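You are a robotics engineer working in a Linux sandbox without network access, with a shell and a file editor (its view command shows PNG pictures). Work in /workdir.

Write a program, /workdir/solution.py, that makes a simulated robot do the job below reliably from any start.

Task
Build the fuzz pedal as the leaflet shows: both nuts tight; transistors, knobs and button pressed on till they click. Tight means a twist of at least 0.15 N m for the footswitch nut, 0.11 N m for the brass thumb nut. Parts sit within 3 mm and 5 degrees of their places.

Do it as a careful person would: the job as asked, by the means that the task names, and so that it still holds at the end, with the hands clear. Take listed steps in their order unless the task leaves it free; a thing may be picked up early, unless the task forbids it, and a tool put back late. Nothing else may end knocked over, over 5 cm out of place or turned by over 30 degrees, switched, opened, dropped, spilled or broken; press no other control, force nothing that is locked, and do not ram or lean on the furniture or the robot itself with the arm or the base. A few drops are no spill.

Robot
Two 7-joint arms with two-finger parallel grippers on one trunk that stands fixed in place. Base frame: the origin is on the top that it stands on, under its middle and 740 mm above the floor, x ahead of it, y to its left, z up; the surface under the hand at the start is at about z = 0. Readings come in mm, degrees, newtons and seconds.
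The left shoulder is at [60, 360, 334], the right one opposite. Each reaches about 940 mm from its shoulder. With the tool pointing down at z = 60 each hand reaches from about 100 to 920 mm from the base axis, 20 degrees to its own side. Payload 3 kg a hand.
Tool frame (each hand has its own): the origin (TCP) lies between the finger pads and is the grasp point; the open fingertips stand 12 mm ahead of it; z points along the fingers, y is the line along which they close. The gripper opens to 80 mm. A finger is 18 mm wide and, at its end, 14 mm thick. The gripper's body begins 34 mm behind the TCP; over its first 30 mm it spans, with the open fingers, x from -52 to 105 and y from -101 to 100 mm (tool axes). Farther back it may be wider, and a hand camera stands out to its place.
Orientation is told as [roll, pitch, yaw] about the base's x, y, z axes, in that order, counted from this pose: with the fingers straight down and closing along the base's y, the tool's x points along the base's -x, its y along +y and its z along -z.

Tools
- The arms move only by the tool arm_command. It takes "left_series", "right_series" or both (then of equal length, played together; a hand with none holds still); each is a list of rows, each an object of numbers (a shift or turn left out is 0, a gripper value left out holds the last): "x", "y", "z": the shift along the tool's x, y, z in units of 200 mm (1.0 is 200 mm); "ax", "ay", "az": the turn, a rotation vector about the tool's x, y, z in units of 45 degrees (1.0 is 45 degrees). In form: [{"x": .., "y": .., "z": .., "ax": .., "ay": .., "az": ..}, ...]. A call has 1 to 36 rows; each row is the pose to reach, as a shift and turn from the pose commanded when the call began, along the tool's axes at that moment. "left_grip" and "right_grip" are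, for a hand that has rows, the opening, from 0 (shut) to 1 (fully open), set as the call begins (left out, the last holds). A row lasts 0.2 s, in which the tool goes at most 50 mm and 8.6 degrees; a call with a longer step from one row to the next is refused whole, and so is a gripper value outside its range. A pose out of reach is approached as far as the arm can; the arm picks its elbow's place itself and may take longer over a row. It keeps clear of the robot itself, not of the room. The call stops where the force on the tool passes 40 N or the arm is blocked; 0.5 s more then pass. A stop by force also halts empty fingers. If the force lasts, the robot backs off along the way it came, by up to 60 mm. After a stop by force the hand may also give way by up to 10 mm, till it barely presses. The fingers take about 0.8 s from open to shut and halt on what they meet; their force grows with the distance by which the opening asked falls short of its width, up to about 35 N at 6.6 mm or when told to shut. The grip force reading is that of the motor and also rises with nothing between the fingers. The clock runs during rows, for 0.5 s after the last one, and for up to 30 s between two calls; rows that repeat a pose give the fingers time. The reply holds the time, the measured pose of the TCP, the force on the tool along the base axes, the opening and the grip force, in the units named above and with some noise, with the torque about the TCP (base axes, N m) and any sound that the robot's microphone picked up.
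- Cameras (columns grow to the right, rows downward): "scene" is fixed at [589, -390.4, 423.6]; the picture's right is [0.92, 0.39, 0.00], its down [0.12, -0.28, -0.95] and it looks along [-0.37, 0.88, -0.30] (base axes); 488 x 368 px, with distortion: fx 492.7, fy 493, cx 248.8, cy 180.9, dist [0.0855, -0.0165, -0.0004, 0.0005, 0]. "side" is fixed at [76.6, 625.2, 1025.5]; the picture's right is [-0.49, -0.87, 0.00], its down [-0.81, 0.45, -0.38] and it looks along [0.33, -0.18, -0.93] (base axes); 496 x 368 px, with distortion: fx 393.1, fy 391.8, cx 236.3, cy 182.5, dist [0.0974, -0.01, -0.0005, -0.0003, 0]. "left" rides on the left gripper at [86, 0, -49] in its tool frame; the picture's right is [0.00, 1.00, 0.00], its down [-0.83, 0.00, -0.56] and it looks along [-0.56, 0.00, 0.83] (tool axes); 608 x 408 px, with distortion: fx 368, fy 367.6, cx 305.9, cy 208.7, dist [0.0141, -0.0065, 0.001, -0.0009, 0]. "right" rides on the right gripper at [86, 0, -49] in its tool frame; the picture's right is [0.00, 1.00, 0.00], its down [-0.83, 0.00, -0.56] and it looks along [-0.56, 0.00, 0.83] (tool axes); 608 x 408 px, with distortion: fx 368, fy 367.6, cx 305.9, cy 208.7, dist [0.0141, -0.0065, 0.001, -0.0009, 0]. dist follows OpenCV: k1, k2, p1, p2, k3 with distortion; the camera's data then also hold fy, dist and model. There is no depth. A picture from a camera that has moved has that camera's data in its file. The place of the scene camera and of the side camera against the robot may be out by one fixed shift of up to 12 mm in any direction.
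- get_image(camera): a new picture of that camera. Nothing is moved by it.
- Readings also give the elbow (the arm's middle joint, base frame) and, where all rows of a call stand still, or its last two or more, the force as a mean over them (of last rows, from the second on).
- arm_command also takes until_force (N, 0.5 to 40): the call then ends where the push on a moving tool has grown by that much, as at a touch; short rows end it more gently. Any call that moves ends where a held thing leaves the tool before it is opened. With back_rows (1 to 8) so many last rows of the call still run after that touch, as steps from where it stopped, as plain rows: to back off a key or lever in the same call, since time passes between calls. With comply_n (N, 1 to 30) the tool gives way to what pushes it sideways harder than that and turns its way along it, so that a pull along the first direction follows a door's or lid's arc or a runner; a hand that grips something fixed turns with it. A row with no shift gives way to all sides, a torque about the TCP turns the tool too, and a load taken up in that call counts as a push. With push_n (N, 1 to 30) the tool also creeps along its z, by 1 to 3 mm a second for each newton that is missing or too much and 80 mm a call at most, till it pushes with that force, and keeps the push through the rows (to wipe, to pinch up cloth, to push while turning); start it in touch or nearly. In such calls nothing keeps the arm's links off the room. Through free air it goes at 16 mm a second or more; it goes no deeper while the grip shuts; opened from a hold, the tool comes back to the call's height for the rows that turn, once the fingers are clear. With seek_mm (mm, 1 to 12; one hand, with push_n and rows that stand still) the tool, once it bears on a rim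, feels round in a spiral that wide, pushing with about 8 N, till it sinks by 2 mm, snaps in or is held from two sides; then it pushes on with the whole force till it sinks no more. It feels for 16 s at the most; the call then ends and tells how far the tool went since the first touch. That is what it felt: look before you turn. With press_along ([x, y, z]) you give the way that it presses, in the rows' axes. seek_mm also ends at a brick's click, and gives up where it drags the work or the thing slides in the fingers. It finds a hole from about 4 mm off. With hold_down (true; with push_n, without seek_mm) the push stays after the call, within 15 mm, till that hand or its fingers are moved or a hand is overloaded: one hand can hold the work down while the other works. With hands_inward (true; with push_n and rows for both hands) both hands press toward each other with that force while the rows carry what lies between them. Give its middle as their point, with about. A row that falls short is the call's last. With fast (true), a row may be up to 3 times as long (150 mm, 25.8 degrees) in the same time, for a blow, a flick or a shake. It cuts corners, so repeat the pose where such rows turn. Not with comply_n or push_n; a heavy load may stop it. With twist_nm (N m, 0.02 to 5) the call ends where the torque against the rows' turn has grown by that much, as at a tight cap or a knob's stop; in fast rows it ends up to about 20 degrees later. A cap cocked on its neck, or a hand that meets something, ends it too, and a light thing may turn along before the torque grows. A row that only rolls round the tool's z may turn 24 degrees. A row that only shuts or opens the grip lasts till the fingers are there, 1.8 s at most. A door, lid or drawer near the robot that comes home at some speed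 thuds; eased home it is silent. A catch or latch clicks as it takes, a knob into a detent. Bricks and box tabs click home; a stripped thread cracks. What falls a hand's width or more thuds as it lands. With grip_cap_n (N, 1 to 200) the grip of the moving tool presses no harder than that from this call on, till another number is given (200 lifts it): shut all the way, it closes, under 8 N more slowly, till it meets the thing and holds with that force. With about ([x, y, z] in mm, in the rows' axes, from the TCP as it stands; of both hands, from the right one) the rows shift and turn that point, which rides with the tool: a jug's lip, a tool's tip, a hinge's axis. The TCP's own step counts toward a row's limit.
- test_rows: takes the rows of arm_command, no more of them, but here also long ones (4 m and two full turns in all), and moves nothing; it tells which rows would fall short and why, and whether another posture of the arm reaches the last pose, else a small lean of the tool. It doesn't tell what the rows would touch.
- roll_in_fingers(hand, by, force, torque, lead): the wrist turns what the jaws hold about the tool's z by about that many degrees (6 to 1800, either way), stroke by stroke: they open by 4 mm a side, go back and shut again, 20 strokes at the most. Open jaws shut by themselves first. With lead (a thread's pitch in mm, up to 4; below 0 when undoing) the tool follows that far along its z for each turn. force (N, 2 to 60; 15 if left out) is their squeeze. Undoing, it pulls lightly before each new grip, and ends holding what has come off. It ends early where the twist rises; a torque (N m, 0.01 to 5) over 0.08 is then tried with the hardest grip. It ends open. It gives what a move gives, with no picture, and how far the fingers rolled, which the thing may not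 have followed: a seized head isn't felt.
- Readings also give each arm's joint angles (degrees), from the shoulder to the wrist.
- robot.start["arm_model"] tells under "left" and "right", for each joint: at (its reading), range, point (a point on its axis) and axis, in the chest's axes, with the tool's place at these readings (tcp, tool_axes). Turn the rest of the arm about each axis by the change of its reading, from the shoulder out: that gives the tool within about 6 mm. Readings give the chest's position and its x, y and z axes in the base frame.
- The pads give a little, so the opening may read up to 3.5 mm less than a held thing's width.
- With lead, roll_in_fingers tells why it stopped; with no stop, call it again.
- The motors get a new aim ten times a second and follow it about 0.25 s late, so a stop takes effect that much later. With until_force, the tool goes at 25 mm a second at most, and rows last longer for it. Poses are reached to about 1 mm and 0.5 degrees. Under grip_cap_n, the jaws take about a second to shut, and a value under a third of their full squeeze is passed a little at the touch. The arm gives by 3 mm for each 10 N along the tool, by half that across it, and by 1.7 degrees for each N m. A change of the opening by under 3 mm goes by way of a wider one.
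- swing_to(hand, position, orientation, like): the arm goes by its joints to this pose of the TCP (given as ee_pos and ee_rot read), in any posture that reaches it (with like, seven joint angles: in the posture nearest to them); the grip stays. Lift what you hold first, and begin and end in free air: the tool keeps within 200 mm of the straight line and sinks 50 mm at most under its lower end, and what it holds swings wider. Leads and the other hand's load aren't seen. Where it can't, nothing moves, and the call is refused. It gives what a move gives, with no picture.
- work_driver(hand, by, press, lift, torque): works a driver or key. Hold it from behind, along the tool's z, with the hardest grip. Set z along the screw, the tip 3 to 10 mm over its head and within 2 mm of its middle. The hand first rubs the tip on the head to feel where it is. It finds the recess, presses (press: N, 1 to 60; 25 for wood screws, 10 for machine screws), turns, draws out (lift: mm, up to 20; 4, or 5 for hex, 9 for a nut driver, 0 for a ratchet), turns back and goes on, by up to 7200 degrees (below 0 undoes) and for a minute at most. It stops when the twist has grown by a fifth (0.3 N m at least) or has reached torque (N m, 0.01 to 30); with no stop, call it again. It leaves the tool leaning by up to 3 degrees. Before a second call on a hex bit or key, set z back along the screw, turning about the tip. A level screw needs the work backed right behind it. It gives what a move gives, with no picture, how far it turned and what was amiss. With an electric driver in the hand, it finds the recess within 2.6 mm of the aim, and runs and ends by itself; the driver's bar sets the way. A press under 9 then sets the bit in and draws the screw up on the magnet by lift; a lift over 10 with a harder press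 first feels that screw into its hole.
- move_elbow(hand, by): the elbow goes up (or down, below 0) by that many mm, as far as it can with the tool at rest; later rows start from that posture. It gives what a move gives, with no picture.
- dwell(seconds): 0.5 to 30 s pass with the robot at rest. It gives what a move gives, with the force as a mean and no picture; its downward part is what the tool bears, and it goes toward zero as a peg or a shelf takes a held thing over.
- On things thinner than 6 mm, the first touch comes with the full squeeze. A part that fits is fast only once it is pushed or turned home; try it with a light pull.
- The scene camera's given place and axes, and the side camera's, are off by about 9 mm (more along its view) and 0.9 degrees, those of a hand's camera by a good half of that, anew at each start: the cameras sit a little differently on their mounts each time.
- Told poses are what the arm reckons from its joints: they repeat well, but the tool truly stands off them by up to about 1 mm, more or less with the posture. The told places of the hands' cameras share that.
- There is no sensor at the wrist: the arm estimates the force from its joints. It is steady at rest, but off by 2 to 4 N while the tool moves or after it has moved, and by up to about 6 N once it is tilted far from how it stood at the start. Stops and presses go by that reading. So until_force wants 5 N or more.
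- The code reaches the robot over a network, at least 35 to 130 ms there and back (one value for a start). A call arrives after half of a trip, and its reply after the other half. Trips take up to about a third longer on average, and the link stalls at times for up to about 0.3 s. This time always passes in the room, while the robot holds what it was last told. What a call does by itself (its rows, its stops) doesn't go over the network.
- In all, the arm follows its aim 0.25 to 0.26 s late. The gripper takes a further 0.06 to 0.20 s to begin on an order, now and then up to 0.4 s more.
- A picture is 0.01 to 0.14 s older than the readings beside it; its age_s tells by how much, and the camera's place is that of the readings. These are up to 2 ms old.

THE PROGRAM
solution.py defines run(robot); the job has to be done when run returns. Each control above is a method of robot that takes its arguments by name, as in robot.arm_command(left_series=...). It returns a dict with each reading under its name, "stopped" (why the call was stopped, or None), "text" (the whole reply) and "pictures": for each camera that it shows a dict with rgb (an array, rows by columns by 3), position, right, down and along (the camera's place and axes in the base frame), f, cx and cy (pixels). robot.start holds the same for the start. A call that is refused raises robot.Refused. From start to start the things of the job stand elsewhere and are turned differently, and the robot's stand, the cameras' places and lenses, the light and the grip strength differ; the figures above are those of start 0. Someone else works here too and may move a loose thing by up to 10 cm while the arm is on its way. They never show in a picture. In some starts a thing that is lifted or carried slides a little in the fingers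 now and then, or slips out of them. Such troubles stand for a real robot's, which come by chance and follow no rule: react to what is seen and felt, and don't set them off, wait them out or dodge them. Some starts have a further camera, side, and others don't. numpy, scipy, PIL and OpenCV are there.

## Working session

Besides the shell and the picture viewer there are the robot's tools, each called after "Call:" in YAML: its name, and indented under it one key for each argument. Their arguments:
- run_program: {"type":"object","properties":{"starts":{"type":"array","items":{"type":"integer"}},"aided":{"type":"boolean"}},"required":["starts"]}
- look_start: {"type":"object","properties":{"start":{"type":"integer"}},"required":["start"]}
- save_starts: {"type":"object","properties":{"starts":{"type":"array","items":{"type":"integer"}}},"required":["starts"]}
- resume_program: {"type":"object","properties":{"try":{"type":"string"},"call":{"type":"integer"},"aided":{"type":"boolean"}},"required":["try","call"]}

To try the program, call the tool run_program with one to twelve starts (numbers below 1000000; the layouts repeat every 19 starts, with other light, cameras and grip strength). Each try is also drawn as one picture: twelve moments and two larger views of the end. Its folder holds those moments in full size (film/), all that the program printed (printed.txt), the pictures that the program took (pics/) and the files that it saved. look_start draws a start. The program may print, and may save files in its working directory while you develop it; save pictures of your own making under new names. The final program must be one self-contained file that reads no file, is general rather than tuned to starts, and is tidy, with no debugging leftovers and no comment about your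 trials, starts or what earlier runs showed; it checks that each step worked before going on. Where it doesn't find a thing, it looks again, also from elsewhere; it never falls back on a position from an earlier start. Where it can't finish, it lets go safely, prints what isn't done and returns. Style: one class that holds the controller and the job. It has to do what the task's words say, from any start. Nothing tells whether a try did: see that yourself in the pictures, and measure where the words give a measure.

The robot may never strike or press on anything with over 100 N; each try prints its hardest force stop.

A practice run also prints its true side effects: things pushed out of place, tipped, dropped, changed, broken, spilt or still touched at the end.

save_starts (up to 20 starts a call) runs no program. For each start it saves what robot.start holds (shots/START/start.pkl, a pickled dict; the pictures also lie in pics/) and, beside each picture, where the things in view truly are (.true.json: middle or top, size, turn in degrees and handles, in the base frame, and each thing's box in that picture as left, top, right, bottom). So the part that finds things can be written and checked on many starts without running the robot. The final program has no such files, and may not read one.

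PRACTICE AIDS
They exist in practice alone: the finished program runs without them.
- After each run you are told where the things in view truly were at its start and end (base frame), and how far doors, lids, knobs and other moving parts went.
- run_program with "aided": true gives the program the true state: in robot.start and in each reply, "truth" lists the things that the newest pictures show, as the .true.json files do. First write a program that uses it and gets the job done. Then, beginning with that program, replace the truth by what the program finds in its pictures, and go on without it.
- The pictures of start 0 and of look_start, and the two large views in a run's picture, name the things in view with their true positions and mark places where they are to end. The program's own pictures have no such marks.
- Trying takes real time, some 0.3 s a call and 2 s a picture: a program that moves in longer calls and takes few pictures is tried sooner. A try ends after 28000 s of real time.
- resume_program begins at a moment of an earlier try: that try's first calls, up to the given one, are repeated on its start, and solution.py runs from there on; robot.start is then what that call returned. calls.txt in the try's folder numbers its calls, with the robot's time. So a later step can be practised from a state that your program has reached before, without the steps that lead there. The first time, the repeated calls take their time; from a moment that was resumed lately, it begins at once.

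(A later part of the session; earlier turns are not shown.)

```bash
cd /workdir && cat src/30_see.py
```

```text
    # ---------------------------------------------------------------- seeing

    def look(self, arm):
        picture = self.robot.get_image(camera=arm.name)['pictures'][arm.name]
        return self.make_view(arm, picture)

    @staticmethod
    def make_view(arm, picture):
        rgb = cv2.GaussianBlur(np.asarray(picture['rgb'], np.float32), (0, 0), 0.6)
        fingers = [box(0, side * (arm.gap / 2 + 8), 20, 17, -40, 13) for side in BOTH]
        screens = [(fingers, np.eye(4))] + ([(SHAPES[arm.load.kind], arm.load.grip)] if arm.load else [])
        return SimpleNamespace(
            arm=arm, tool=arm.pose, rgb=rgb, screens=screens, load=arm.load, lines=None,
            focal=np.array([picture['f'], picture.get('fy', picture['f'])]),
            centre=np.array([picture['cx'], picture['cy']]), bend=picture.get('dist', np.zeros(5)))

    @staticmethod
    def project(view, points, into=None):
        local = carry(inverse(view.tool @ view.arm.camera) if into is None else into, points)
        flat = local[..., :2] / np.maximum(local[..., 2:], 1)
        square = (flat ** 2).sum(-1, keepdims=True).clip(0, 2)
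        k1, k2, p1, p2 = view.bend[:4]
        skew = np.array([p2, p1])
        flat = flat * (1 + k1 * square + k2 * square ** 2 + 2 * (flat @ skew)[..., None]) + square * skew
        return flat * view.focal + view.centre

    @staticmethod
    def framed(view, pixels, border=5):
        return ((pixels > border) & (pixels < np.array(view.rgb.shape[1::-1]) - border - 1)).all(-1)

    @staticmethod
    def sample(view, pixels, image=None):
        grid = pixels.reshape(len(pixels), -1, 2).astype(np.float32)
        values = cv2.remap(view.rgb if image is None else image, grid, None, cv2.INTER_LINEAR)
        return values.reshape(*pixels.shape[:-1], -1)

    @staticmethod
    def edges(solids, eye=(300.0, 0.0, 300.0), step=1.2):
        """Points on the edges of the solids and on their outlines as seen from the eye, and their directions."""
        points, directions = [], []

        def line(start, end):
            span = np.subtract(end, start)
            size = length(span)
            count = int(np.ceil(size / step / (1 + size / 80)))
            points.append(start + span * ((np.arange(count) + 0.5) / max(count, 1))[:, None])
            directions.append(np.tile(span / max(size, 1e-6), (count, 1)))

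        for form, x, y, a, b, low, high in solids:
            if form == 'box':
                ring = [(x - a, y - b), (x + a, y - b), (x + a, y + b), (x - a, y + b)]
                for corner, before in zip(ring, ring[-1:] + ring):
                    line((*corner, low), (*corner, high))
                    for z in {low, high}:
                        line((*corner, z), (*before, z))
                continue
            turn = np.linspace(0, 2 * np.pi, max(12, int(2 * np.pi * a / step)), endpoint=False)
            for z, radius in {(low, a), (high, b)}:
                points.append(np.c_[x + radius * np.cos(turn), y + radius * np.sin(turn), z + 0 * turn])
                directions.append(np.c_[-np.sin(turn), np.cos(turn), 0 * turn])
            toward = np.arctan2(eye[1] - y, eye[0] - x)
            aside = np.arccos(a / max(a, np.hypot(eye[0] - x, eye[1] - y)))
            for angle in (toward - aside, toward + aside):
                c, s = np.cos(angle), np.sin(angle)
                line((x + a * c, y + a * s, low), (x + b * c, y + b * s, high))
        return np.vstack(points), np.vstack(directions)

    @staticmethod
    def hidden(points, eye, solids, grow=-0.1):
        """Which points have one of the solids between them and the eye."""
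        rays = eye - points
        rays[np.abs(rays) < 1e-9] = 1e-9
        covered = np.zeros(len(points), bool)
        for form, x, y, a, b, low, high in solids:
            if low == high:
                continue
            if form == 'cylinder':
                a = b = min(a, b)
            one = (np.array([x - a - grow, y - b - grow, low - 0.01]) - points) / rays
            two = (np.array([x + a + grow, y + b + grow, high + grow]) - points) / rays
            enter, leave = np.minimum(one, two), np.maximum(one, two)
            if form == 'cylinder':
                off = points[:, :2] - (x, y)
                square, mixed = (rays[:, :2] ** 2).sum(1), (off * rays[:, :2]).sum(1)
                root = np.sqrt(np.maximum(mixed ** 2 - square * ((off ** 2).sum(1) - (a + grow) ** 2), 0))
                enter[:, :2], leave[:, :2] = ((-mixed - root) / square)[:, None], ((root - mixed) / square)[:, None]
            covered |= np.maximum(enter.max(1), 0) < np.minimum(leave.min(1), 1)
        return covered

    @staticmethod
    def round_off(points, directions, eye, radius=2.0):
        """The battery's edge points moved onto the outline of its rounded edges, and which ones lie on it."""
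        half = np.abs(points).max(0) / (1, 1, 2)
        points = points - (0, 0, half[2])
        core = points.clip(radius - half, half - radius)
        normals = np.cross(directions, eye - core - (0, 0, half[2]))
        normals *= np.sign((normals * (points - core)).sum(1, keepdims=True)) / length(normals)[:, None]
        seen = (normals * (points - core) >= 0).all(1) & ((points == core).sum(1) == 1)
        return core + radius * normals + (0, 0, half[2]), seen

    def in_sight(self, view, points, thing=None):
        """Which points are in the picture and not behind the fingers, their load or a known thing."""
        eye = (view.tool @ view.arm.camera)[:3, 3]
        seen = self.framed(view, self.project(view, points))
        screens = [(solids, view.tool @ pose) for solids, pose in view.screens[:1 if thing is view.load else 2]]
        screens += [(SHAPES[other.kind], other.pose) for other in self.things
                    if other is not thing and other is not view.load and other.pose is not None
                    and length(other.pose[:3, 3] - points.mean(0)) < 200]
        for solids, pose in screens:
            into = inverse(pose)
            seen &= ~self.hidden(carry(into, points), carry(into, eye), solids, 0.3)
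        return seen

    def outline(self, view, thing, pose=None, step=1.2):
        """The thing's edge points that show in the picture: in its own frame, as pixels, and their normals."""
        pose = thing.pose if pose is None else pose
        eye = (inverse(pose) @ view.tool @ view.arm.camera)[:3, 3]
        points, directions = self.edges(SHAPES[thing.kind], eye, step)
        if thing.kind == 'battery':
            points, seen = self.round_off(points, directions, eye)
        else:
            seen = ~self.hidden(points, eye, SHAPES[thing.kind])
        seen &= self.in_sight(view, carry(pose, points), thing)
        pixels = self.project(view, carry(pose, points[seen]))
        along = self.project(view, carry(pose, points[seen] + 0.05 * directions[seen])) - pixels
        return points[seen], pixels, along[:, ::-1] * (-1, 1) / (length(along)[:, None] + 1e-9)

    def nearest_edges(self, view, pixels, normals, reach):
        """How far along its normal each pixel is from an edge in the picture, and how clear that edge is."""
        steps = np.arange(-reach - 1, reach + 1.01, 0.5)
        colours = self.sample(view, pixels[:, None] + steps[:, None] * normals[:, None])
        slope = length(colours[:, 2:] - colours[:, :-2])
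        contrast = slope / (colours[:, 1:-1].mean(2) + 25)
        peaks = (slope[:, 1:-1] >= slope[:, :-2]) & (slope[:, 1:-1] > slope[:, 2:])
        merit = peaks * np.minimum(contrast[:, 1:-1], 0.3) * np.exp(-1.5 * (steps[2:-2] / reach) ** 2)
        rows, best = np.arange(len(pixels)), merit.argmax(1) + 1
        before, peak, after = slope[rows, best - 1], slope[rows, best], slope[rows, best + 1]
        misses = steps[best + 1] + 0.25 * (before - after) / np.minimum(before - 2 * peak + after, -1e-6)
        return misses, np.clip((contrast[rows, best] - 0.03) / 0.1, 0, 1) * peaks.any(1)

    def fit(self, things, views, spread, camera_spread=FIXED, reaches=(4, 2.5, 1.5, 1.5), guides=None):
        """Shift the things, and the camera on its mount, till their edges lie on those of the pictures.

        The spreads say how far each may be off along and about its axes. Gives the share of edge
        points that were found, and their number.
        """
        arm = views[0].arm
        stiffness = 2 / (np.r_[np.tile(spread, len(things)), camera_spread] + 1e-4) ** 2
        total = np.zeros(len(stiffness))
        for reach in reaches:
            blocks = []
            for number, thing in enumerate(things):
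                for view, guide in zip(views, guides or views):
                    points, pixels, normals = self.outline(view, thing)
                    if len(points) < 4:
                        continue
                    into = inverse(view.tool @ arm.camera) @ thing.pose
                    local = carry(into, points)
                    pull = np.c_[normals, -(normals * local[:, :2]).sum(1) / local[:, 2]] * view.focal[0] / local[:, 2:]
                    rates = np.zeros((len(points), len(total)))
                    own = pull @ into[:3, :3]
                    rates[:, 6 * number:6 * number + 6] = np.c_[own, np.radians(np.cross(points, own))]
                    rates[:, -6:] = -np.c_[pull, np.radians(np.cross(local, pull))]
                    misses, clear = self.nearest_edges(view, pixels, normals, reach)
                    if guides:
                        misses, clear = ((self.project(view, points, guide) - pixels) * normals).sum(1), clear * 0 + 1
                    blocks.append((rates, misses, clear))
            if not blocks:
                return 0.0, 0
            rates, misses, clear = map(np.concatenate, zip(*blocks))
            change = np.zeros(len(total))
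            for _ in range(8):
                weighted = rates.T * (clear / (1 + ((misses - rates @ change) / (reach / 3.5)) ** 2) ** 2)
                change = np.linalg.solve(weighted @ rates + np.diag(stiffness), weighted @ misses - stiffness * total)
            total += change
            for thing, own in zip(things, change.reshape(-1, 6)):
                thing.pose = thing.pose @ nudge(own)
            arm.camera = arm.camera @ nudge(change[-6:])
        return np.mean(np.minimum(2 * clear, 1) * (np.abs(misses - rates @ change) < 0.9)), len(misses)

    @staticmethod
    def line_maps(view):
        """For eight directions and three tolerances, how clearly an edge with that normal is near each pixel."""
        if view.lines is None:
            level = cv2.blur(view.rgb.mean(2), (3, 3)) + 25
            across, down = (cv2.Sobel(view.rgb, -1, *order, scale=1 / 8) / level[..., None] for order in ((1, 0), (0, 1)))
            maps = []
            for angle in np.arange(8) * np.pi / 8:
                c, s = float(np.cos(angle)), float(np.sin(angle))
                merit = np.clip((length(across * c + down * s) - 1.3 * length(down * c - across * s) - 0.015) / 0.1, 0, 1)
                maps.append([cv2.GaussianBlur(cv2.dilate(merit, np.ones((size, size))), (0, 0), 0.5 * size)
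                             for size in (1, 3, 6)])
            view.lines = np.array(maps, np.float16).swapaxes(0, 1)
        return view.lines

    def match(self, view, thing, pose, shifts, tolerance):
        """How well the thing's edges fit the picture at each shift from the pose."""
        points, _, normals = self.outline(view, thing, pose, 2.5)
        if len(points) < 8:
            return np.zeros(len(shifts))
        keep = slice(None, None, len(points) // 120 + 1)
        pixels = self.project(view, carry(pose, points[keep]) + shifts[:, None])
        turn = np.round(np.arctan2(normals[keep, 1], normals[keep, 0]) * 8 / np.pi).astype(int) % 8
        inside = self.framed(view, pixels, 1)
        columns, rows = np.moveaxis(np.round(pixels).astype(int) * inside[..., None], -1, 0)
        return (self.line_maps(view)[tolerance][turn, rows, columns] * inside).mean(1, dtype=float)

    def search(self, view, thing, radius, turns=(0,)):
        """Put the thing where it fits the picture best, within the radius and among the turns."""
        pixel = length((view.tool @ view.arm.camera - thing.pose)[:3, 3]) / view.focal[0]
        tolerance = 2 if radius > 25 * pixel else 1
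        steps = np.arange(0, radius, (2 * tolerance - 0.5) * pixel)
        steps = np.r_[-steps[:0:-1], steps]
        shifts = np.array([(x, y, 0) for x in steps for y in steps if np.hypot(x, y) <= radius])
        poses = [frame(*thing.pose[:3, 3], turn) @ frame(*-thing.pose[:3, 3]) @ thing.pose for turn in turns]
        scores = np.array([self.match(view, thing, pose, shifts, tolerance) for pose in poses])
        turn, shift = np.unravel_index(scores.argmax(), scores.shape)
        thing.pose = frame(*shifts[shift]) @ poses[turn]
        return scores.max()
```

```bash
cd /workdir && cat src/50_handle.py
```

```text
    # ---------------------------------------------------------------- handling

    def go(self, arm, poses):
        """Travel to the handiest of the tool poses; gives its number, or None."""
        for _, number, posture in self.options(arm, poses)[:3]:
            if self.travel(arm, posture):
                return number
        return None

    def can_move(self, arm, pose, margin=8.0):
        posture = arm.q
        change = offset(arm.aim, pose)
        for share in (0.33, 0.67, 1):
            posture, reached = self.follow(arm, posture, arm.aim @ nudge(share * change))
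            if not reached[0] or self.arm_gap(arm, posture)[0] < margin:
                return False
        return True

    @staticmethod
    def aimed(arm, target, spot, yaw, lean):
        """The tool pose, so turned and leant, from which the target lies at a spot of the camera's frame."""
        pose = frame(yaw=yaw) @ DOWN @ frame(pitch=lean)
        return frame(*(target - carry(pose @ arm.camera, np.array(spot, float)))) @ pose

    def calibrate(self, arm):
        """Find how the camera sits on the hand, from views of one large part from several sides."""
        for thing in [thing for kind in ('cover', 'board', 'base') for thing in self.things if thing.kind == kind]:
            middle, known = carry(thing.pose, np.array([0, 0, 25.0])), thing.pose
            views, guides, wanted = [], [], list(CALIBRATION_VIEWS)
            while wanted:
                number = self.go(arm, [self.aimed(arm, middle, spot, yaw + turn, lean)
                                       for yaw, lean, spot in wanted for turn in (-25, 0, 25)])
                if number is None:
                    break
                wanted.pop(number // 3)
                view = self.look(arm)
                self.search(view, thing, 28, (-4, 0, 4))
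                share, count = self.fit([thing], [view], (8, 8, 8, 0.7, 0.7, 3), reaches=(10, 6, 4, 2.5, 1.5))
                self.trace('calibration view', share, count, offset(known, thing.pose))
                if share > 0.65 and count > 100:
                    views.append(view)
                    guides.append(inverse(view.tool @ arm.camera) @ thing.pose)
                thing.pose = known
            if len(views) >= 4:
                camera = arm.camera
                self.fit([thing], views, (20, 20, 1, 0, 0, 5), (5, 5, 5, 1, 1, 1), (80, 20, 6), guides)
                share, _ = self.fit([thing], views, (2, 2, 1, 0, 0, 1), (2, 2, 2, 0.5, 0.5, 0.5))
                self.trace('calibrated', arm.name, share, offset(camera, arm.camera))
                if share > 0.7:
                    arm.calibrated = True
                    return
                arm.camera, thing.pose = camera, known

    def locate(self, thing, views, radius=12.0):
        """Measure a thing in close views; False if it is not where it was thought to be."""
        known = thing.pose
        self.search(views[0], thing, radius, (-6, -3, 0, 3, 6) if thing.kind in SYMMETRY else (0,))
        share, count = self.fit([thing], views, (3, 3, 0.4, 0, 0, 3), reaches=(5, 3, 2, 1.5, 1.5))
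        self.trace('locate', thing.kind, share, count, offset(known, thing.pose))
        if share < 0.5 or count < 20:
            thing.pose = known
            return False
        return True

    def refine(self, thing, views):
        known = thing.pose
        share, count = self.fit([thing], views, (1.5, 1.5, 1, 0, 0, 1.5), reaches=(4, 2.5, 1.5, 1.5))
        self.trace('refine', thing.kind, share, count, offset(known, thing.pose))
        return share > 0.5

    def vantage(self, arm, pose, thing):
        """Of the tool poses beside this one, the one from which the thing shows best."""
        view = SimpleNamespace(**{**vars(self.blank(arm))})
        counts = []
        for back in (0, 35, 70, 105):
            view.tool = frame(*(-back * pose[:3, 0] * (1, 1, 0))) @ pose
            if self.can_move(arm, view.tool):
                counts.append((len(self.outline(view, thing)[0]) * (1 - abs(back - 35) / 400), back, view.tool))
        return max(counts, key=lambda count: count[:2])[2] if counts else arm.aim

    def blank(self, arm):
        return self.make_view(arm, self.robot.start['pictures'][arm.name])

    @staticmethod
    def grips(kind, fetching=False):
        """The ways to hold a part: the tool's pose in its frame, the width between the pads, and a cost."""
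        found = []
        for number, (x, y, tips, width, turns) in enumerate(HOLDS[kind][:None if fetching else 1]):
            for lean, ahead in LEANS[:None if fetching else 1]:
                tool = frame(ahead * np.sign(lean)) @ DOWN @ frame(pitch=lean)
                height = max(tips - carry(tool, np.array([(9, 0, 12), (-9, 0, 12)]))[:, 2].min(),
                             2.5 - carry(tool, HAND_CORNERS)[:, 2].min())
                found += [SimpleNamespace(pose=frame(x, y, height, turn) @ tool, width=width,
                                          cost=abs(lean) / 20 + ahead + 0.3 * number) for turn in turns]
        return found

    def stances(self, arm, thing, places, grips, play):
        """For each grip that allows it, the best way to hold the thing at one of the places."""
        places = [place @ frame(yaw=turn) for place in places for turn in SYMMETRY.get(thing.kind, ANY_TURN)]
        poses, gaps = [], []
        for grip in grips:
            poses.append(np.array(places) @ grip.pose)
            gaps.append(np.min([self.hand_gap(above(poses[-1], rise), grip.width + play, thing)
                                for rise in ((0, 10, 25) if grip.pose[2, 2] > -0.99 else (0,))], 0))
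        poses, gaps = np.vstack(poses), np.concatenate(gaps)
        free = np.flatnonzero(gaps > 0.7)
        found = [(cost + 6 / (gaps[free[i]] + 1), *divmod(free[i], len(places)), posture)
                 for cost, i, posture in self.options(arm, poses[free], HOVER)]
        return {number: SimpleNamespace(cost=cost, place=places[place], posture=posture)
                for cost, number, place, posture in sorted(found, key=lambda option: -option[0])}

    def plan(self, thing, places, fetching=False):
        """The cheapest way to take the thing and to put it at one of the places with the same grip."""
        plans = []
        for arm in self.arms:
            grips = self.grips(thing.kind, fetching)
            takes = self.stances(arm, thing, [thing.pose], grips, 10)
            for number in sorted(takes, key=lambda number: takes[number].cost + grips[number].cost)[:3]:
                for put in self.stances(arm, thing, places, [grips[number]], 5).values():
                    idle = np.abs(arm.q - arm.parked).max() < 0.3
                    cost = grips[number].cost + takes[number].cost + put.cost + 1.5 * idle + 3 * (not arm.calibrated)
                    plans.append(SimpleNamespace(cost=cost, arm=arm, grip=grips[number], take=takes[number], put=put))
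        return min(plans, key=lambda plan: plan.cost, default=None)

    def in_hand(self, arm, spread):
        thing = arm.load
        view = self.look(arm)
        thing.pose = view.tool @ thing.grip
        share, count = self.fit([thing], [view], spread)
        self.trace('in hand', thing.kind, share, count, offset(thing.grip, inverse(view.tool) @ thing.pose), arm.gap)
        return inverse(view.tool) @ thing.pose, view

    def pick(self, thing, plan):
        arm, grip, width = plan.arm, plan.grip.pose, plan.grip.width
        thing.pose = plan.take.place
        if not self.travel(arm, plan.take.posture):
            return False
        hover = arm.aim
        self.move(arm, self.vantage(arm, hover, thing), opening=width + 10)
        views = [self.look(arm)]
        if not self.locate(thing, views):
            return False
        top = max(solid[6] for solid in SHAPES[thing.kind])
        if top > 30 or grip[2, 2] > -0.99:
            self.move(arm, above(thing.pose @ grip, HOVER))
        self.move(arm, above(thing.pose @ grip, top + 20 - grip[2, 3]))
        views.append(self.look(arm))
        if not self.refine(thing, views):
            return False
        self.move(arm, thing.pose @ grip, until_force=10)
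        self.move(arm, opening=0)
        self.trace('gripped', offset(thing.pose @ grip, arm.pose), arm.gap, arm.force)
        thing.grip, arm.load = inverse(arm.pose) @ thing.pose, thing
        thing.grip, _ = self.in_hand(arm, (1, 2, 0, 0, 0, 2))
        self.move(arm, above(arm.aim, HOVER))
        self.in_hand(arm, (1, 1, 1, 1, 1, 1))
        return True

    def held(self, arm):
        return [SimpleNamespace(pose=inverse(arm.load.grip), width=arm.gap)]

    def approach(self, arm, host, seat, entry):
        """Bring the held part just over its seat on the host; gives the tool pose with the part home."""
        thing = arm.load
        stance = self.stances(arm, thing, [host.pose @ seat], self.held(arm), 5)[0]
        seat = inverse(host.pose) @ stance.place
        self.travel(arm, stance.posture)
        self.move(arm, self.vantage(arm, arm.aim, host))
        views = [self.look(arm)]
        self.locate(host, views)
        self.move(arm, frame(z=HOVER) @ host.pose @ seat @ inverse(thing.grip))
        self.move(arm, frame(z=entry + 5) @ host.pose @ seat @ inverse(thing.grip))
        _, view = self.in_hand(arm, (1, 1, 1, 1, 1, 1))
        self.refine(host, views + [view])
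        home = host.pose @ seat @ inverse(thing.grip)
        self.settle(arm, frame(z=entry + 3) @ home)
        self.trace('over', offset(home, arm.pose))
        return home

    def release(self, arm):
        thing, arm.load = arm.load, None
        thing.pose = arm.pose @ thing.grip
        thing.pose = frame(*thing.pose[:3, 3], heading(thing.pose))
        self.move(arm, opening=arm.gap + 5)
        self.move(arm, above(arm.aim, HOVER))

    def free_places(self, thing, near):
        """Places on the table with room for the thing and the fingers, the roomiest near a point first."""
        spots = np.array([(x, y, 20) for x in range(170, 460, 20) for y in range(int(self.wall) - 610, int(self.wall) - 120, 20)], float)
        points = np.vstack([carry(other.pose, self.cloud(other.kind, 8)) for other in self.things if other is not thing])
        room = np.minimum(length(spots[:, None, :2] - points[:, :2]).min(1), self.room_gap(spots) - 60)
        room -= length(self.cloud(thing.kind)[:, :2]).max()
        merit = np.minimum(room, 45) - 0.08 * length(spots[:, :2] - near[:2])
        places = []
        for spot in spots[np.argsort(-merit)][np.sort(-merit) < np.inf]:
            if all(length(spot - place[:3, 3]) > 70 for place in places) and len(places) < 6:
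                places.append(frame(*spot[:2]))
        return places

    def set_down(self, arm, posture, place):
        self.travel(arm, posture)
        home = place @ inverse(arm.load.grip)
        self.move(arm, above(home, 8))
        self.move(arm, frame(z=-3) @ home, step=5, until_force=6)
        self.release(arm)

    def insert(self, arm, home, short):
        """Lower the held part till it is at most so far short of home, trying close by where it meets a rim."""
        for x, y in PECKS:
            if x or y:
                self.settle(arm, frame(z=height + 2.5) @ home @ frame(x, y))
            self.move(arm, frame(z=home[2, 3] - arm.pose[2, 3] - 3) @ arm.aim, step=5, until_force=7)
            height = arm.pose[2, 3] - home[2, 3]
            self.trace('down', offset(home, arm.pose), arm.force)
            if height < short:
                return True
        return False

    def roll_room(self, arm, posture):
        """How far the tool can roll back and forth from a posture, in degrees."""
        pose, room = self.links(arm, posture)[0, 7], []
        for way in (-1, 1):
            turned, now = 0, posture
            while abs(turned) < 360:
                tool = pose @ frame(yaw=turned + 10 * way)
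                now, reached = self.follow(arm, now, tool)
                if not reached[0] or np.abs(now[0, 6]) > 2.75 or self.arm_gap(arm, now)[0] < 12:
                    break
                turned += 10 * way
            room.append(turned)
        return room
```

```bash
cd /workdir && cat dev/dev0.py dev/mk.sh dev/p.sh dev/off.py dev/e6.py dev/e11.py dev/t5.py dev/show.py
```

```text
import pickle,time
np.set_printoptions(suppress=True, precision=2, linewidth=200)
KIND={'pedal base':'base','pedal battery':'battery','fuzz circuit board':'board','spacer':'spacer','footswitch':'footswitch','pedal cover':'cover','transistor':'transistor','pedal knob':'knob','footswitch nut':'footswitch nut','brass thumb nut':'thumb nut','footswitch button':'button'}
def fmt(w):
    if isinstance(w,(float,np.floating)): return f'{w:.2f}'
    if isinstance(w,SimpleNamespace): return getattr(w,'name',getattr(w,'kind','?'))
    return str(w)
class Dev(PedalBuilder):
    n=0; calls=0; now=0; reply={}
    def trace(self,*words):
        if words[0]!='swing': print(f'[{self.now:.0f}s #{self.calls} p{self.n-1}]',*map(fmt,words),flush=True)
    def call(self,control,**a):
        r=super().call(control,**a); self.calls+=1; self.now=r.get('t',0); self.reply=r
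        if r['stopped'] or 'heard' in r['text'].lower() or 'click' in r['text'].lower() or 'thud' in r['text'].lower() or 'push_n' in a or control not in('arm_command','swing_to','dwell'):
            self.trace('  >',control,{k:v for k,v in a.items() if 'series' not in k},r['stopped'] and ('TOUCH' if 'changed by as much' in r['stopped'] else r['stopped']),'|',' / '.join(l for l in r['text'].split('\n') if not l.startswith(('left_','right_','chest','t:','stopped in','left joints','right joints'))))
        return r
    def look(self,arm):
        r=self.robot.get_image(camera=arm.name); pic=r['pictures'][arm.name]; self.calls+=1; self.truth=r.get('truth')
        d=dict(pic=pic,arm=arm.name,pose=arm.pose,gap=arm.gap,camera=arm.camera,truth=self.truth,things=[dict(vars(t)) for t in self.things],load=[t is arm.load for t in self.things])
        pickle.dump(d,open(f'shot_{self.n:03d}.pkl','wb')); self.n+=1
        return self.make_view(arm,pic)
    def save(self,name):
        pickle.dump(dict(things=self.things,wall=self.wall,leaflet=self.leaflet,arms=[(a.camera,a.calibrated,a.load,a.aim) for a in self.arms]),open(f'state_{name}.pkl','wb')); self.trace('SAVED',name,'after call',self.calls)
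    def restore(self,f):
        d=pickle.load(open(f,'rb')); self.things=d['things']; self.wall=d['wall']; self.leaflet=d['leaflet']
        for a,s in zip(self.arms,d['arms']): a.camera,a.calibrated,a.load,a.aim=s
    def tell(self,kind):
        for t in self.reply.get('truth') or self.truth or []:
            if KIND.get(t['name'])==kind: print('    truth',kind,t['centre'],t['yaw']+90,t['tilt'],t['foot_top_z'])
    def from_shot(self,f):
        d=pickle.load(open(f,'rb')); self.things=[SimpleNamespace(**t) for t in d['things']]
        arm=self.arms[d['arm']=='right']; arm.camera=d['camera']; arm.calibrated=True
        for t,l in zip(self.things,d['load']):
            if l: arm.load=t
#!/bin/bash
cd /workdir; cat src/*.py dev/dev0.py "$@" > solution.py; python3 -m py_compile solution.py && wc -l solution.py
#!/bin/bash
d=$(ls -d /workdir/runs/${1:-}* | tail -1); echo $d
sed -e 's/stopped in row[^|]*the force on the tool changed.*/TOUCH/' -e "s/[a-z]* joints allow a turn about the tool's z of: //" $d/printed.txt | cut -c1-${2:-260}
import pickle,glob,sys,time,json
exec(''.join(open(f).read() for f in sorted(glob.glob('/workdir/src/*.py'))))
exec(open('/workdir/dev/truth.py').read())
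np.set_printoptions(suppress=True, precision=2, linewidth=200)
KIND={'pedal base':'base','pedal battery':'battery','fuzz circuit board':'board','spacer':'spacer','footswitch':'footswitch','pedal cover':'cover','transistor':'transistor','pedal knob':'knob','footswitch nut':'footswitch nut','brass thumb nut':'thumb nut','footswitch button':'button'}
def builder(start):
    class R: pass
    R.start=pickle.load(open(f'/workdir/shots/{start%19}/start.pkl','rb'))
    return PedalBuilder(R)
def overlay(b,view,things,zoom=2,crop=None):
    im=cv2.resize(np.clip(view.raw if hasattr(view,'raw') else view.rgb,0,255).astype(np.uint8)[...,::-1].copy(),None,fx=zoom,fy=zoom,interpolation=cv2.INTER_CUBIC)
    allp=[]
    for t in things:
        P,uv,n=b.outline(view,t)
        if len(P)<2: continue
        d,w=b.nearest_edges(view,uv,n,1.5); allp.append(uv)
        for p,a,c in zip((uv+.5)*zoom-.5,d,w): cv2.circle(im,(int(round(p[0])),int(round(p[1]))),1 if zoom>1.5 else 0,(255,0,255) if c>.3 and abs(a)<.9 else (255,255,0),-1)
    if crop:
        c=(np.vstack(allp).min(0)+np.vstack(allp).max(0))/2*zoom if allp else (300*zoom,200*zoom)
        im=cv2.getRectSubPix(im,crop,(float(int(c[0]))+.5,float(int(c[1]))+.5))
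    return im
def sheet(T,cols,out='/workdir/pics/s.png'):
    T=list(T)
    while len(T)%cols: T.append(T[0]*0)
    cv2.imwrite(out,np.vstack([np.hstack(T[r:r+cols]) for r in range(0,len(T),cols)]))
def shot(b,run,i):
    d=pickle.load(open(glob.glob(f'/workdir/runs/{run}*/shot_{i:03d}.pkl')[0],'rb'))
    arm=b.arms[d['arm']=='right']; arm.pose=d['pose']; arm.gap=d['gap']; arm.camera=d['camera']
    b.things=[SimpleNamespace(**t) for t in d['things']]; arm.load=None
    for t,l in zip(b.things,d['load']):
        if l: arm.load=t; t.pose=arm.pose@t.grip
    v=b.make_view(arm,d['pic']); v.raw=d['pic']['rgb']; v.truth=d['truth']; return v
def world(start):
    b=builder(start); T=truth(start); s=start%19
    b.wall={2:650,17:650,0:850,18:850}.get(s,550)
    for t in T:
        if t['name']=='pedal leaflet': b.leaflet=frame(*t['centre'][:2],0,t['yaw']+90)@frame(-96.5)
        if t['name'] in KIND: b.things.append(SimpleNamespace(kind=KIND[t['name']],pose=frame(t['centre'][0],t['centre'][1],0,t['yaw']+90)))
    if s in (0,2): b.leaflet=frame(523,b.wall-380)
    for a in b.arms: a.calibrated=True
    return b
SEATS=[('battery',30,0,6),('board',27.5,0,26),('transistor',10,13.5,27.65),('transistor',10,-13.5,27.65),('spacer',-14,0,27.65),('spacer',70,0,27.65),('footswitch',-62,0,18),('cover',0,0,6),('thumb nut',70,0,49),('footswitch nut',-62,0,49),('knob',38,14.5,50),('knob',38,-14.5,50),('button',-62,0,60)]

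def run(robot):
    b=Dev(robot); L,R=b.arms; t0=time.time(); b.arms_ok=[R]
    b.leaflet=frame(516,176,0,1)
    b.things=[SimpleNamespace(kind=k,pose=frame(x,y,0,a)) for k,x,y,a in [('base', 396.0, 163.0, 15.0), ('battery', 237.0, 137.0, -62.0), ('board', 250.0, 36.0, 2.0), ('spacer', 337.0, -62.0, -1.0), ('spacer', 150.0, -6.0, 220.0), ('footswitch', 455.0, 50.0, 164.0), ('cover', 347.0, 288.0, 174.0), ('transistor', 229.0, 264.0, -7.0), ('knob', 258.0, 198.0, 128.0), ('transistor', 330.0, 28.0, -49.0), ('knob', 175.0, 314.0, 10.0), ('footswitch nut', 89.0, 228.0, 170.0), ('thumb nut', 372.0, 363.0, 77.0), ('button', 436.0, 357.0, 228.0)]]
    get=lambda k:[t for t in b.things if t.kind==k]
    base,=get('base'); board,=get('board'); cover,=get('cover')
    b.calibrate(R)
    for thing,host,seat,entry in [(get('battery')[0],base,frame(30,0,6),8),(board,base,frame(27.5,0,26),31),(get('transistor')[0],board,frame(-17.5,13.5,1.65),4.5),(get('transistor')[1],board,frame(-17.5,-13.5,1.65),4.5),
           (get('spacer')[0],base,frame(-14,0,27.65),16.5),(get('spacer')[1],base,frame(70,0,27.65),29.5),(get('footswitch')[0],base,frame(-62,0,18),7),(get('cover')[0],base,frame(0,0,6),62)]:
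        plan=b.plan(thing,[host.pose@seat]); arm=plan.arm
        print('====',thing.kind,arm.name,plan.cost,time.time()-t0)
        if not b.pick(thing,plan): return
        home=b.approach(arm,host,seat,entry); b.save(thing.kind+str(b.calls))
        if not b.insert(arm,home,3 if thing.kind=='transistor' else 2): return
        if thing.kind=='transistor':
            b.look(arm); b.tell(thing.kind)
            b.move(arm,rest=6,push_n=20); b.trace('pushed',offset(home,arm.pose),arm.force); b.in_hand(arm,(1,1,1,1,1,1))
        b.release(arm); v=b.look(arm); thing.pose=host.pose@seat; b.refine(thing,[v]); print(offset(host.pose@seat,thing.pose)); b.tell(thing.kind); b.tell('base')
    b.save('cover')
def run(robot):
    robot.start=dict(robot.start); s0=pickle.load(open('/workdir/shots/7/start.pkl','rb'))
    robot.start['pictures']=s0['pictures']
    b=Dev(robot); L,R=b.arms; t0=time.time(); arm=R
    b.restore('/workdir/runs/025_start7/state_thumdone.pkl'); L.calibrated=False
    get=lambda k:[t for t in b.things if t.kind==k]
    base,=get('base'); board,=get('board'); sw,=get('footswitch'); cover,=get('cover')
    def stats(width):
        for opening in (0,width+8):
            for lim in (0.1,0.15,0.2,0.25,0.3,0.4):
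                out=[]
                for k in range(3):
                    a=arm.aim; r=b.send(arm,np.linspace(0,48,7)[:,None]*(0,0,0,0,0,1),opening,twist_nm=lim); out.append((bool(r['stopped']),round(offset(a,arm.pose)[5]),arm.twist))
                    b.send(arm,[np.zeros(6)]+list(np.linspace(0,1,8)[1:,None]*offset(arm.aim,a)),width+8)
                print('STAT',opening,lim,out)
    b.move(arm,above(arm.aim,-HOVER)); b.look(arm); b.tell('thumb nut'); stats(16); b.look(arm); b.tell('thumb nut'); b.move(arm,above(arm.aim,HOVER))
    for kind,seat,entry,width in (('footswitch nut',frame(-62,0,43),20,24),):
        thing,=get(kind)
        plan=b.plan(thing,b.free_places(thing,np.array([300,0])),True)
        b.pick(thing,plan); b.set_down(arm,plan.put.posture,plan.put.place); plan=b.plan(thing,[cover.pose@seat])
        b.pick(thing,plan)
        home=b.approach(arm,cover,seat,entry); b.save(kind[:4])
        def st(w): b.trace(w,offset(home,arm.pose)[[0,1,2,5]],arm.force,arm.twist,arm.gap,b.reply['right_grip_force'])
        over=arm.aim; rise=arm.pose[2,3]-home[2,3]
        b.move(arm,frame(z=-rise+4)@over,step=5); st('down'); b.look(arm); b.tell(thing.kind)
        back,forth=b.roll_room(arm,arm.q); print(back,forth)
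        b.roll(arm,back); st('back'); b.look(arm); b.tell(thing.kind)
        start=arm.aim; turned=0; n=0
        while turned<2900 and n<2:
            r=b.roll(arm,forth-back,0,twist_nm=0.17); done=(offset(start,arm.pose)[5]+20)%360-20; turned+=done
            b.trace('stroke',turned,arm.pose[2,3]-home[2,3],arm.twist,arm.gap); n+=bool(r['stopped']) and done<60
            b.look(arm); b.tell(kind)
            b.roll(arm,-done,width+6)
            b.move(arm,frame(z=-min(4,max(0,turned/360-1.5)))@start)
        stats(24); b.look(arm); b.tell(kind)
        thing.pose=cover.pose@seat; arm.load=None; b.move(arm,above(arm.aim,HOVER)); b.refine(thing,[b.look(arm)]); b.tell('base'); b.tell('transistor'); b.tell('footswitch'); b.save(kind[:4]+'done')
    for thing,seat,entry in ((get('knob')[0],frame(38,14.5,44),12),(get('knob')[1],frame(38,-14.5,44),12),(get('button')[0],frame(-62,0,54),8)):
        plan=b.plan(thing,[cover.pose@seat])
        if not b.pick(thing,plan): continue
        home=b.approach(arm,cover,seat,entry); b.save(thing.kind+str(b.calls))
        for force in (7,12,18,25):
            r=b.move(arm,frame(z=home[2,3]-arm.pose[2,3]-force*0.3-2)@arm.aim,step=5,until_force=force); b.trace('down',force,offset(home,arm.pose),arm.force); b.look(arm); b.tell(thing.kind); b.tell('footswitch')
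            if 'snap' in r['text']: break
        b.release(arm); b.refine(thing,[b.look(arm)]); print(offset(cover.pose@seat,thing.pose)); b.tell(thing.kind)
exec(open('/workdir/dev/off.py').read())
for s in map(int,sys.argv[1:]) if sys.argv[1:] else range(19):
    b=world(s); base=[t for t in b.things if t.kind=='base'][0]; done=[]; out=[]; t0=time.time()
    for a in b.arms: a.q=a.parked
    for kind,x,y,z in SEATS:
        T=[t for t in b.things if t.kind==kind and not any(t is d for d in done)]
        if not T: out.append(kind+' MISSING'); continue
        t=T[0]; seat=base.pose@frame(x,y,z); p=b.plan(t,[seat]); d=t.pose[:2,3]-(60,360)
        where=f'{t.pose[:2,3]} d{length(d):.0f} az{np.degrees(np.arctan2(d[1],d[0])):.0f}'
        if not p:
            f=b.plan(t,b.free_places(t,base.pose[:3,3]),True)
            if f:
                t.pose=f.put.place; p=b.plan(t,[seat]); out.append(f'\n   {kind} {where} relay {f.arm.name} cost {f.cost:.1f} lean {np.degrees(np.arcsin(f.grip.pose[2,0])):.0f} at {f.grip.pose[:3,3]} then {p and p.arm.name}\n  ')
            else: out.append(f'\n   {kind} {where} IMPOSSIBLE\n  ')
        else: out.append(f'{p.arm.name[0]}{p.cost:.0f}')
        if p: p.arm.q=p.put.posture; o=b.other(p.arm); o.q=o.parked
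        t.pose=seat; done.append(t)
    print(s,*out,f'({time.time()-t0:.0f}s)')
exec(open('/workdir/dev/off.py').read())
# show.py run cols zoom overlay ids...
run=sys.argv[1]; b=builder(int(glob.glob(f'/workdir/runs/{run}*')[0].split('start')[1])); T=[]
ids=[]
for a in sys.argv[5:]: ids+=list(range(int(a.split('-')[0]),int(a.split('-')[-1])+1))
for i in ids:
    v=shot(b,run,i); im=overlay(b,v,b.things if sys.argv[4]=='1' else [],float(sys.argv[3])); cv2.putText(im,str(i),(3,14),0,0.5,(0,255,255)); T.append(im)
sheet(T,int(sys.argv[2]))
```

View /workdir/pics/s.png

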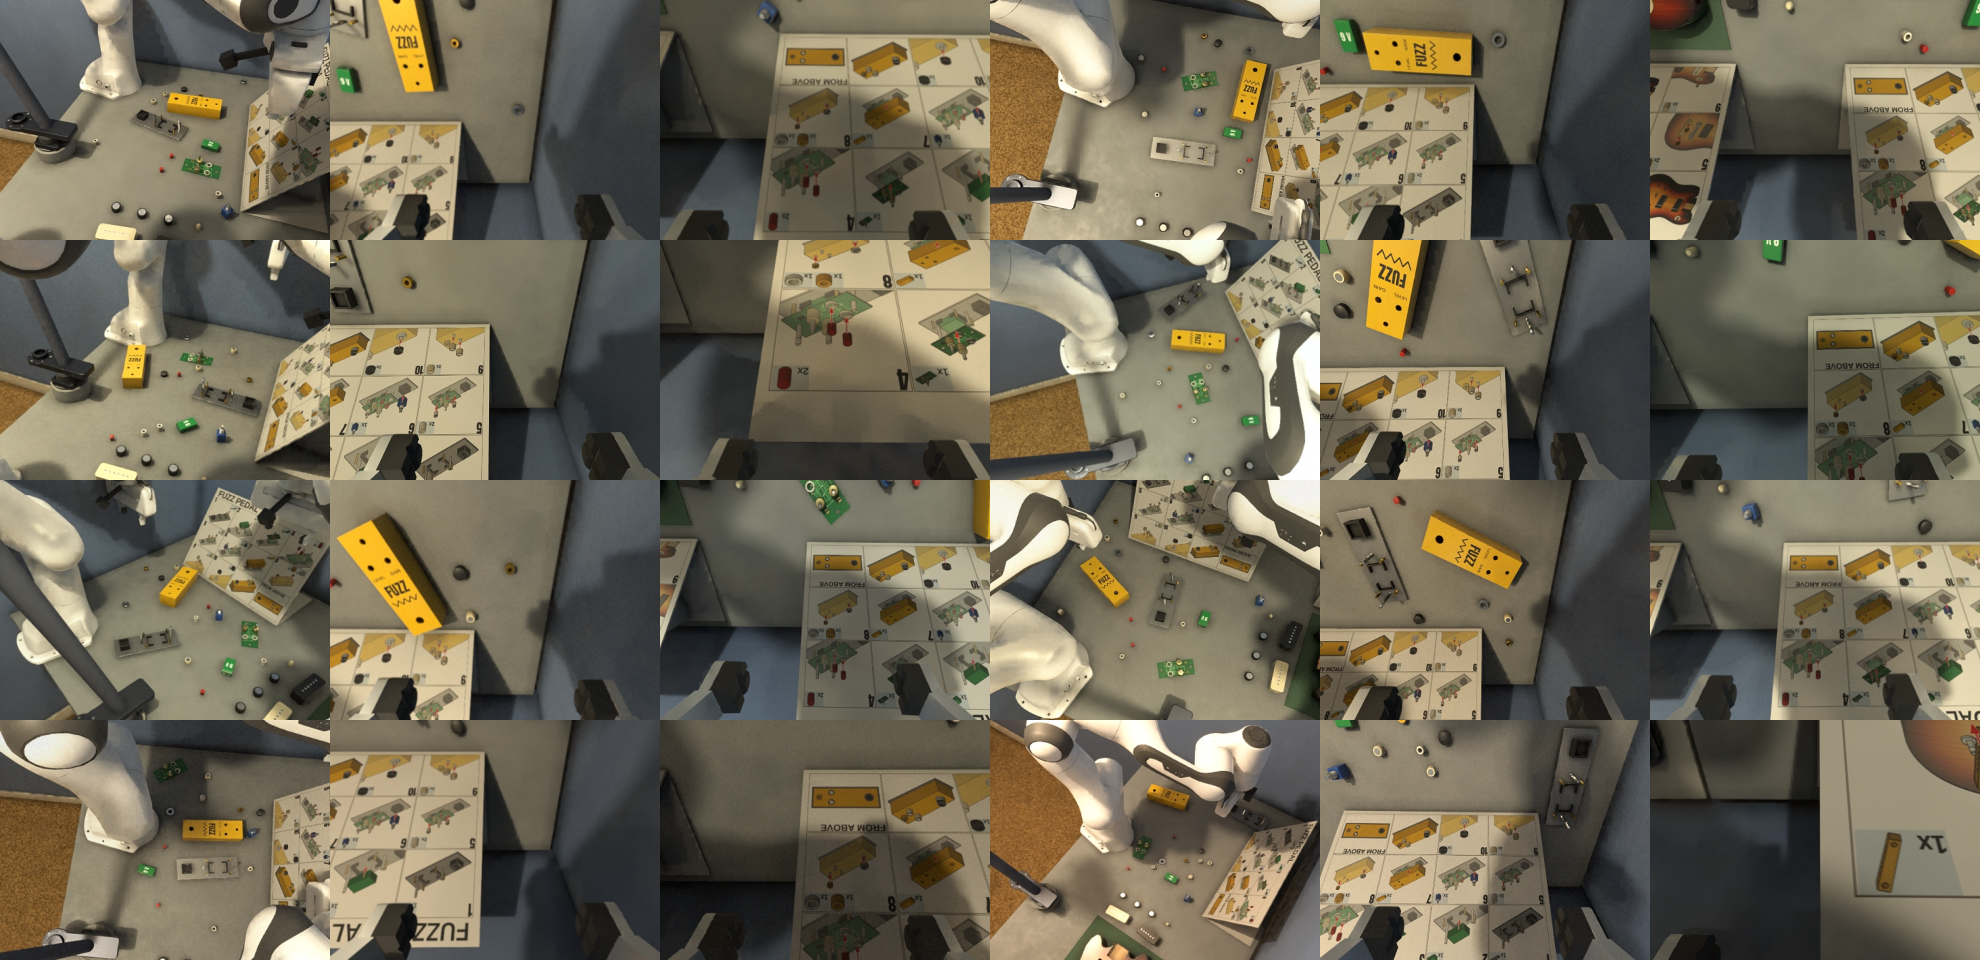

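```bash
cd /workdir && cat dev/truth.py dev/t7.py; ls shots/7 shots/7/pics; cat shots/7/pics/000_scene.true.json | head -80; ls runs; cat runs/026*/printed.txt | tail -30
```

```text
import json,glob,numpy as np
def truth(i):
    seen=set(); ts=[]
    for f in sorted(glob.glob(f'/workdir/shots/{i%19}/pics/*.true.json')):
        for t in json.load(open(f))['things']:
            key=(t['name'],tuple(t['centre']))
            if key not in seen: seen.add(key); ts.append(t)
    return ts
SHORT={'pedal base':'base','pedal battery':'battery','fuzz circuit board':'board','spacer':'spacer','footswitch':'switch','pedal cover':'cover','transistor':'transistor','pedal knob':'knob','footswitch nut':'nut','brass thumb nut':'thumb','footswitch button':'button'}
exec(open('/workdir/dev/off.py').read())
T=[]
for s in range(19):
    b=builder(s); st=b.robot.start; p=st['pictures']
    print(s,list(p),st['left_ee_pos'],st['right_ee_pos'],st['left_ee_rot'][2],st['right_ee_rot'][2],np.round(p['scene']['position']),p['left']['rgb'].shape,p['right']['rgb'].shape,round(p['right']['f']),b.arms[1].camera[:3,3])
    if s in (1,2,5,9,10,14,17,18): T+=[cv2.resize(p[c]['rgb'][...,::-1],(330,240),interpolation=cv2.INTER_AREA) for c in('scene','left','right')]
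sheet(T,6)
shots/7:
pics
start.pkl

shots/7/pics:
000_left.json
000_left.png
000_left.true.json
000_right.json
000_right.png
000_right.true.json
000_scene.json
000_scene.png
000_scene.true.json
000_side.json
000_side.png
000_side.true.json
{"time_s": 0.0, "things": [{"name": "pedal base", "centre": [396.0, 163.0, 29.0], "size": [64.0, 180.0, 57.0], "yaw": -75.0, "tilt": 0, "foot_top_z": [0.0, 57.0], "box": [208, 104, 260, 195]}, {"name": "pedal battery", "centre": [237.0, 137.0, 9.0], "size": [26.0, 48.0, 18.0], "yaw": -152.0, "tilt": 0, "foot_top_z": [0.0, 18.0], "box": [230, 216, 259, 240]}, {"name": "fuzz circuit board", "centre": [250.0, 36.0, 18.0], "size": [46.0, 103.0, 36.0], "yaw": -88.0, "tilt": 0, "foot_top_z": [0.0, 36.0], "box": [285, 196, 312, 250]}, {"name": "spacer", "centre": [337.0, -62.0, 9.0], "size": [13.0, 13.0, 17.0], "yaw": -91.0, "tilt": 0, "foot_top_z": [0.0, 17.0], "box": [345, 174, 354, 183]}, {"name": "spacer", "centre": [150.0, -6.0, 9.0], "size": [13.0, 13.0, 17.0], "yaw": 130.0, "tilt": 0, "foot_top_z": [0.0, 17.0], "box": [318, 272, 327, 280]}, {"name": "footswitch", "centre": [455.0, 50.0, 25.0], "size": [20.0, 20.0, 50.0], "yaw": 74.0, "tilt": 0, "foot_top_z": [0.0, 50.0], "box": [284, 111, 297, 129]}, {"name": "pedal cover", "centre": [347.0, 288.0, 22.0], "size": [56.0, 172.0, 43.0], "yaw": 84.0, "tilt": 0, "foot_top_z": [0.0, 43.0], "box": [142, 122, 190, 216]}, {"name": "transistor", "centre": [229.0, 264.0, 8.0], "size": [10.0, 10.0, 15.0], "yaw": -97.0, "tilt": 0, "foot_top_z": [0.0, 15.0], "box": [174, 228, 180, 234]}, {"name": "pedal knob", "centre": [258.0, 198.0, 8.0], "size": [17.0, 17.0, 15.0], "yaw": 38.0, "tilt": 0, "foot_top_z": [0.0, 15.0], "box": [208, 211, 217, 221]}, {"name": "transistor", "centre": [330.0, 28.0, 8.0],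 "size": [10.0, 10.0, 15.0], "yaw": -139.0, "tilt": 0, "foot_top_z": [0.0, 15.0], "box": [299, 178, 305, 185]}, {"name": "pedal knob", "centre": [175.0, 314.0, 8.0], "size": [17.0, 17.0, 15.0], "yaw": -80.0, "tilt": 0, "foot_top_z": [0.0, 15.0], "box": [142, 254, 153, 265]}, {"name": "footswitch nut", "centre": [89.0, 228.0, 5.0], "size": [24.0, 24.0, 9.0], "yaw": 80.0, "tilt": 0, "foot_top_z": [0.0, 9.0], "box": [186, 302, 200, 316]}, {"name": "brass thumb nut", "centre": [372.0, 363.0, 6.0], "size": [16.0, 16.0, 11.0], "yaw": -13.0, "tilt": 0, "foot_top_z": [0.0, 11.0], "box": [127, 154, 136, 163]}, {"name": "footswitch button", "centre": [436.0, 357.0, 6.0], "size": [22.0, 22.0, 12.0], "yaw": 138.0, "tilt": 0, "foot_top_z": [0.0, 12.0], "box": [131, 122, 143, 134]}, {"name": "pedal leaflet", "centre": [613.0, 176.0, 133.0], "size": [420.0, 193.0, 265.0], "yaw": -89.0, "tilt": 0, "foot_top_z": [0.0, 265.0], "box": [104, -9, 346, 93]}, {"name": "switch tip", "centre": [436.0, -135.0, 9.0], "size": [11.0, 11.0, 18.0], "yaw": -90.0, "tilt": 0, "foot_top_z": [0.0, 18.0], "box": [381, 127, 388, 135]}]}002_start2
003_start7
004_start7
005_start7
006_start7
007_start7
008_start7
009_start7
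010_start7
011_start7
012_start7
013_start7
014_start7
015_start7
016_start7
017_start7
018_start7
019_start7
020_start7
021_start7
022_start7
023_start7
024_start7
025_start7
026_start7
[844s #247 p31] in hand knob 0.76 17 [-0.    0.11 -0.01  0.   -0.01  0.  ] 16.40
[844s #247 p31] refine cover 0.87 577 [ 0.21 -0.17  0.07  0.    0.   -0.03]
[847s #250 p31] over [  0.2    0.07 -14.76   0.1   -0.6   -0.06]
[847s #250 p31] SAVED knob250 after call 250
[848s #251 p31]   > arm_command {'until_force': 7} TOUCH | 
[848s #251 p31] down 7 [ -0.07   0.   -10.36   0.1   -0.5   -0.06] [-0.9 -2.7  0.8]
    truth knob [432.0, 187.0, 68.0] 88.0 1 [60.0, 76.0]
    truth knob [175.0, 314.0, 8.0] 10.0 0 [0.0, 15.0]
    truth footswitch [337.0, 150.0, 43.0] 191.0 0 [18.0, 69.0]
[850s #253 p32]   > arm_command {'until_force': 12} TOUCH | heard: snap
[850s #253 p32] down 12 [-0.33  0.14 -1.16  0.1  -0.5  -0.06] [-1.1 -3.4  2.7]
    truth knob [431.0, 187.0, 59.0] 88.0 0 [51.0, 66.0]
    truth knob [175.0, 314.0, 8.0] 10.0 0 [0.0, 15.0]
    truth footswitch [337.0, 150.0, 43.0] 191.0 0 [18.0, 69.0]
[852s #257 p34] refine knob 0.76 123 [-0.67  0.11 -0.31 -0.   -0.   -0.  ]
[ -0.    -0.31   0.84   0.     0.   135.06]
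    truth knob [431.0, 187.0, 59.0] 88.0 0 [51.0, 66.0]
    truth knob [175.0, 314.0, 8.0] 10.0 0 [0.0, 15.0]
Traceback (most recent call last):
  File "solution.py", line 1014, in run
    if not b.pick(thing,plan): continue
           ~~~~~~^^^^^^^^^^^^
  File "solution.py", line 842, in pick
    arm, grip, width = plan.arm, plan.grip.pose, plan.grip.width
                       ^^^^^^^^
AttributeError: 'NoneType' object has no attribute 'arm'
```

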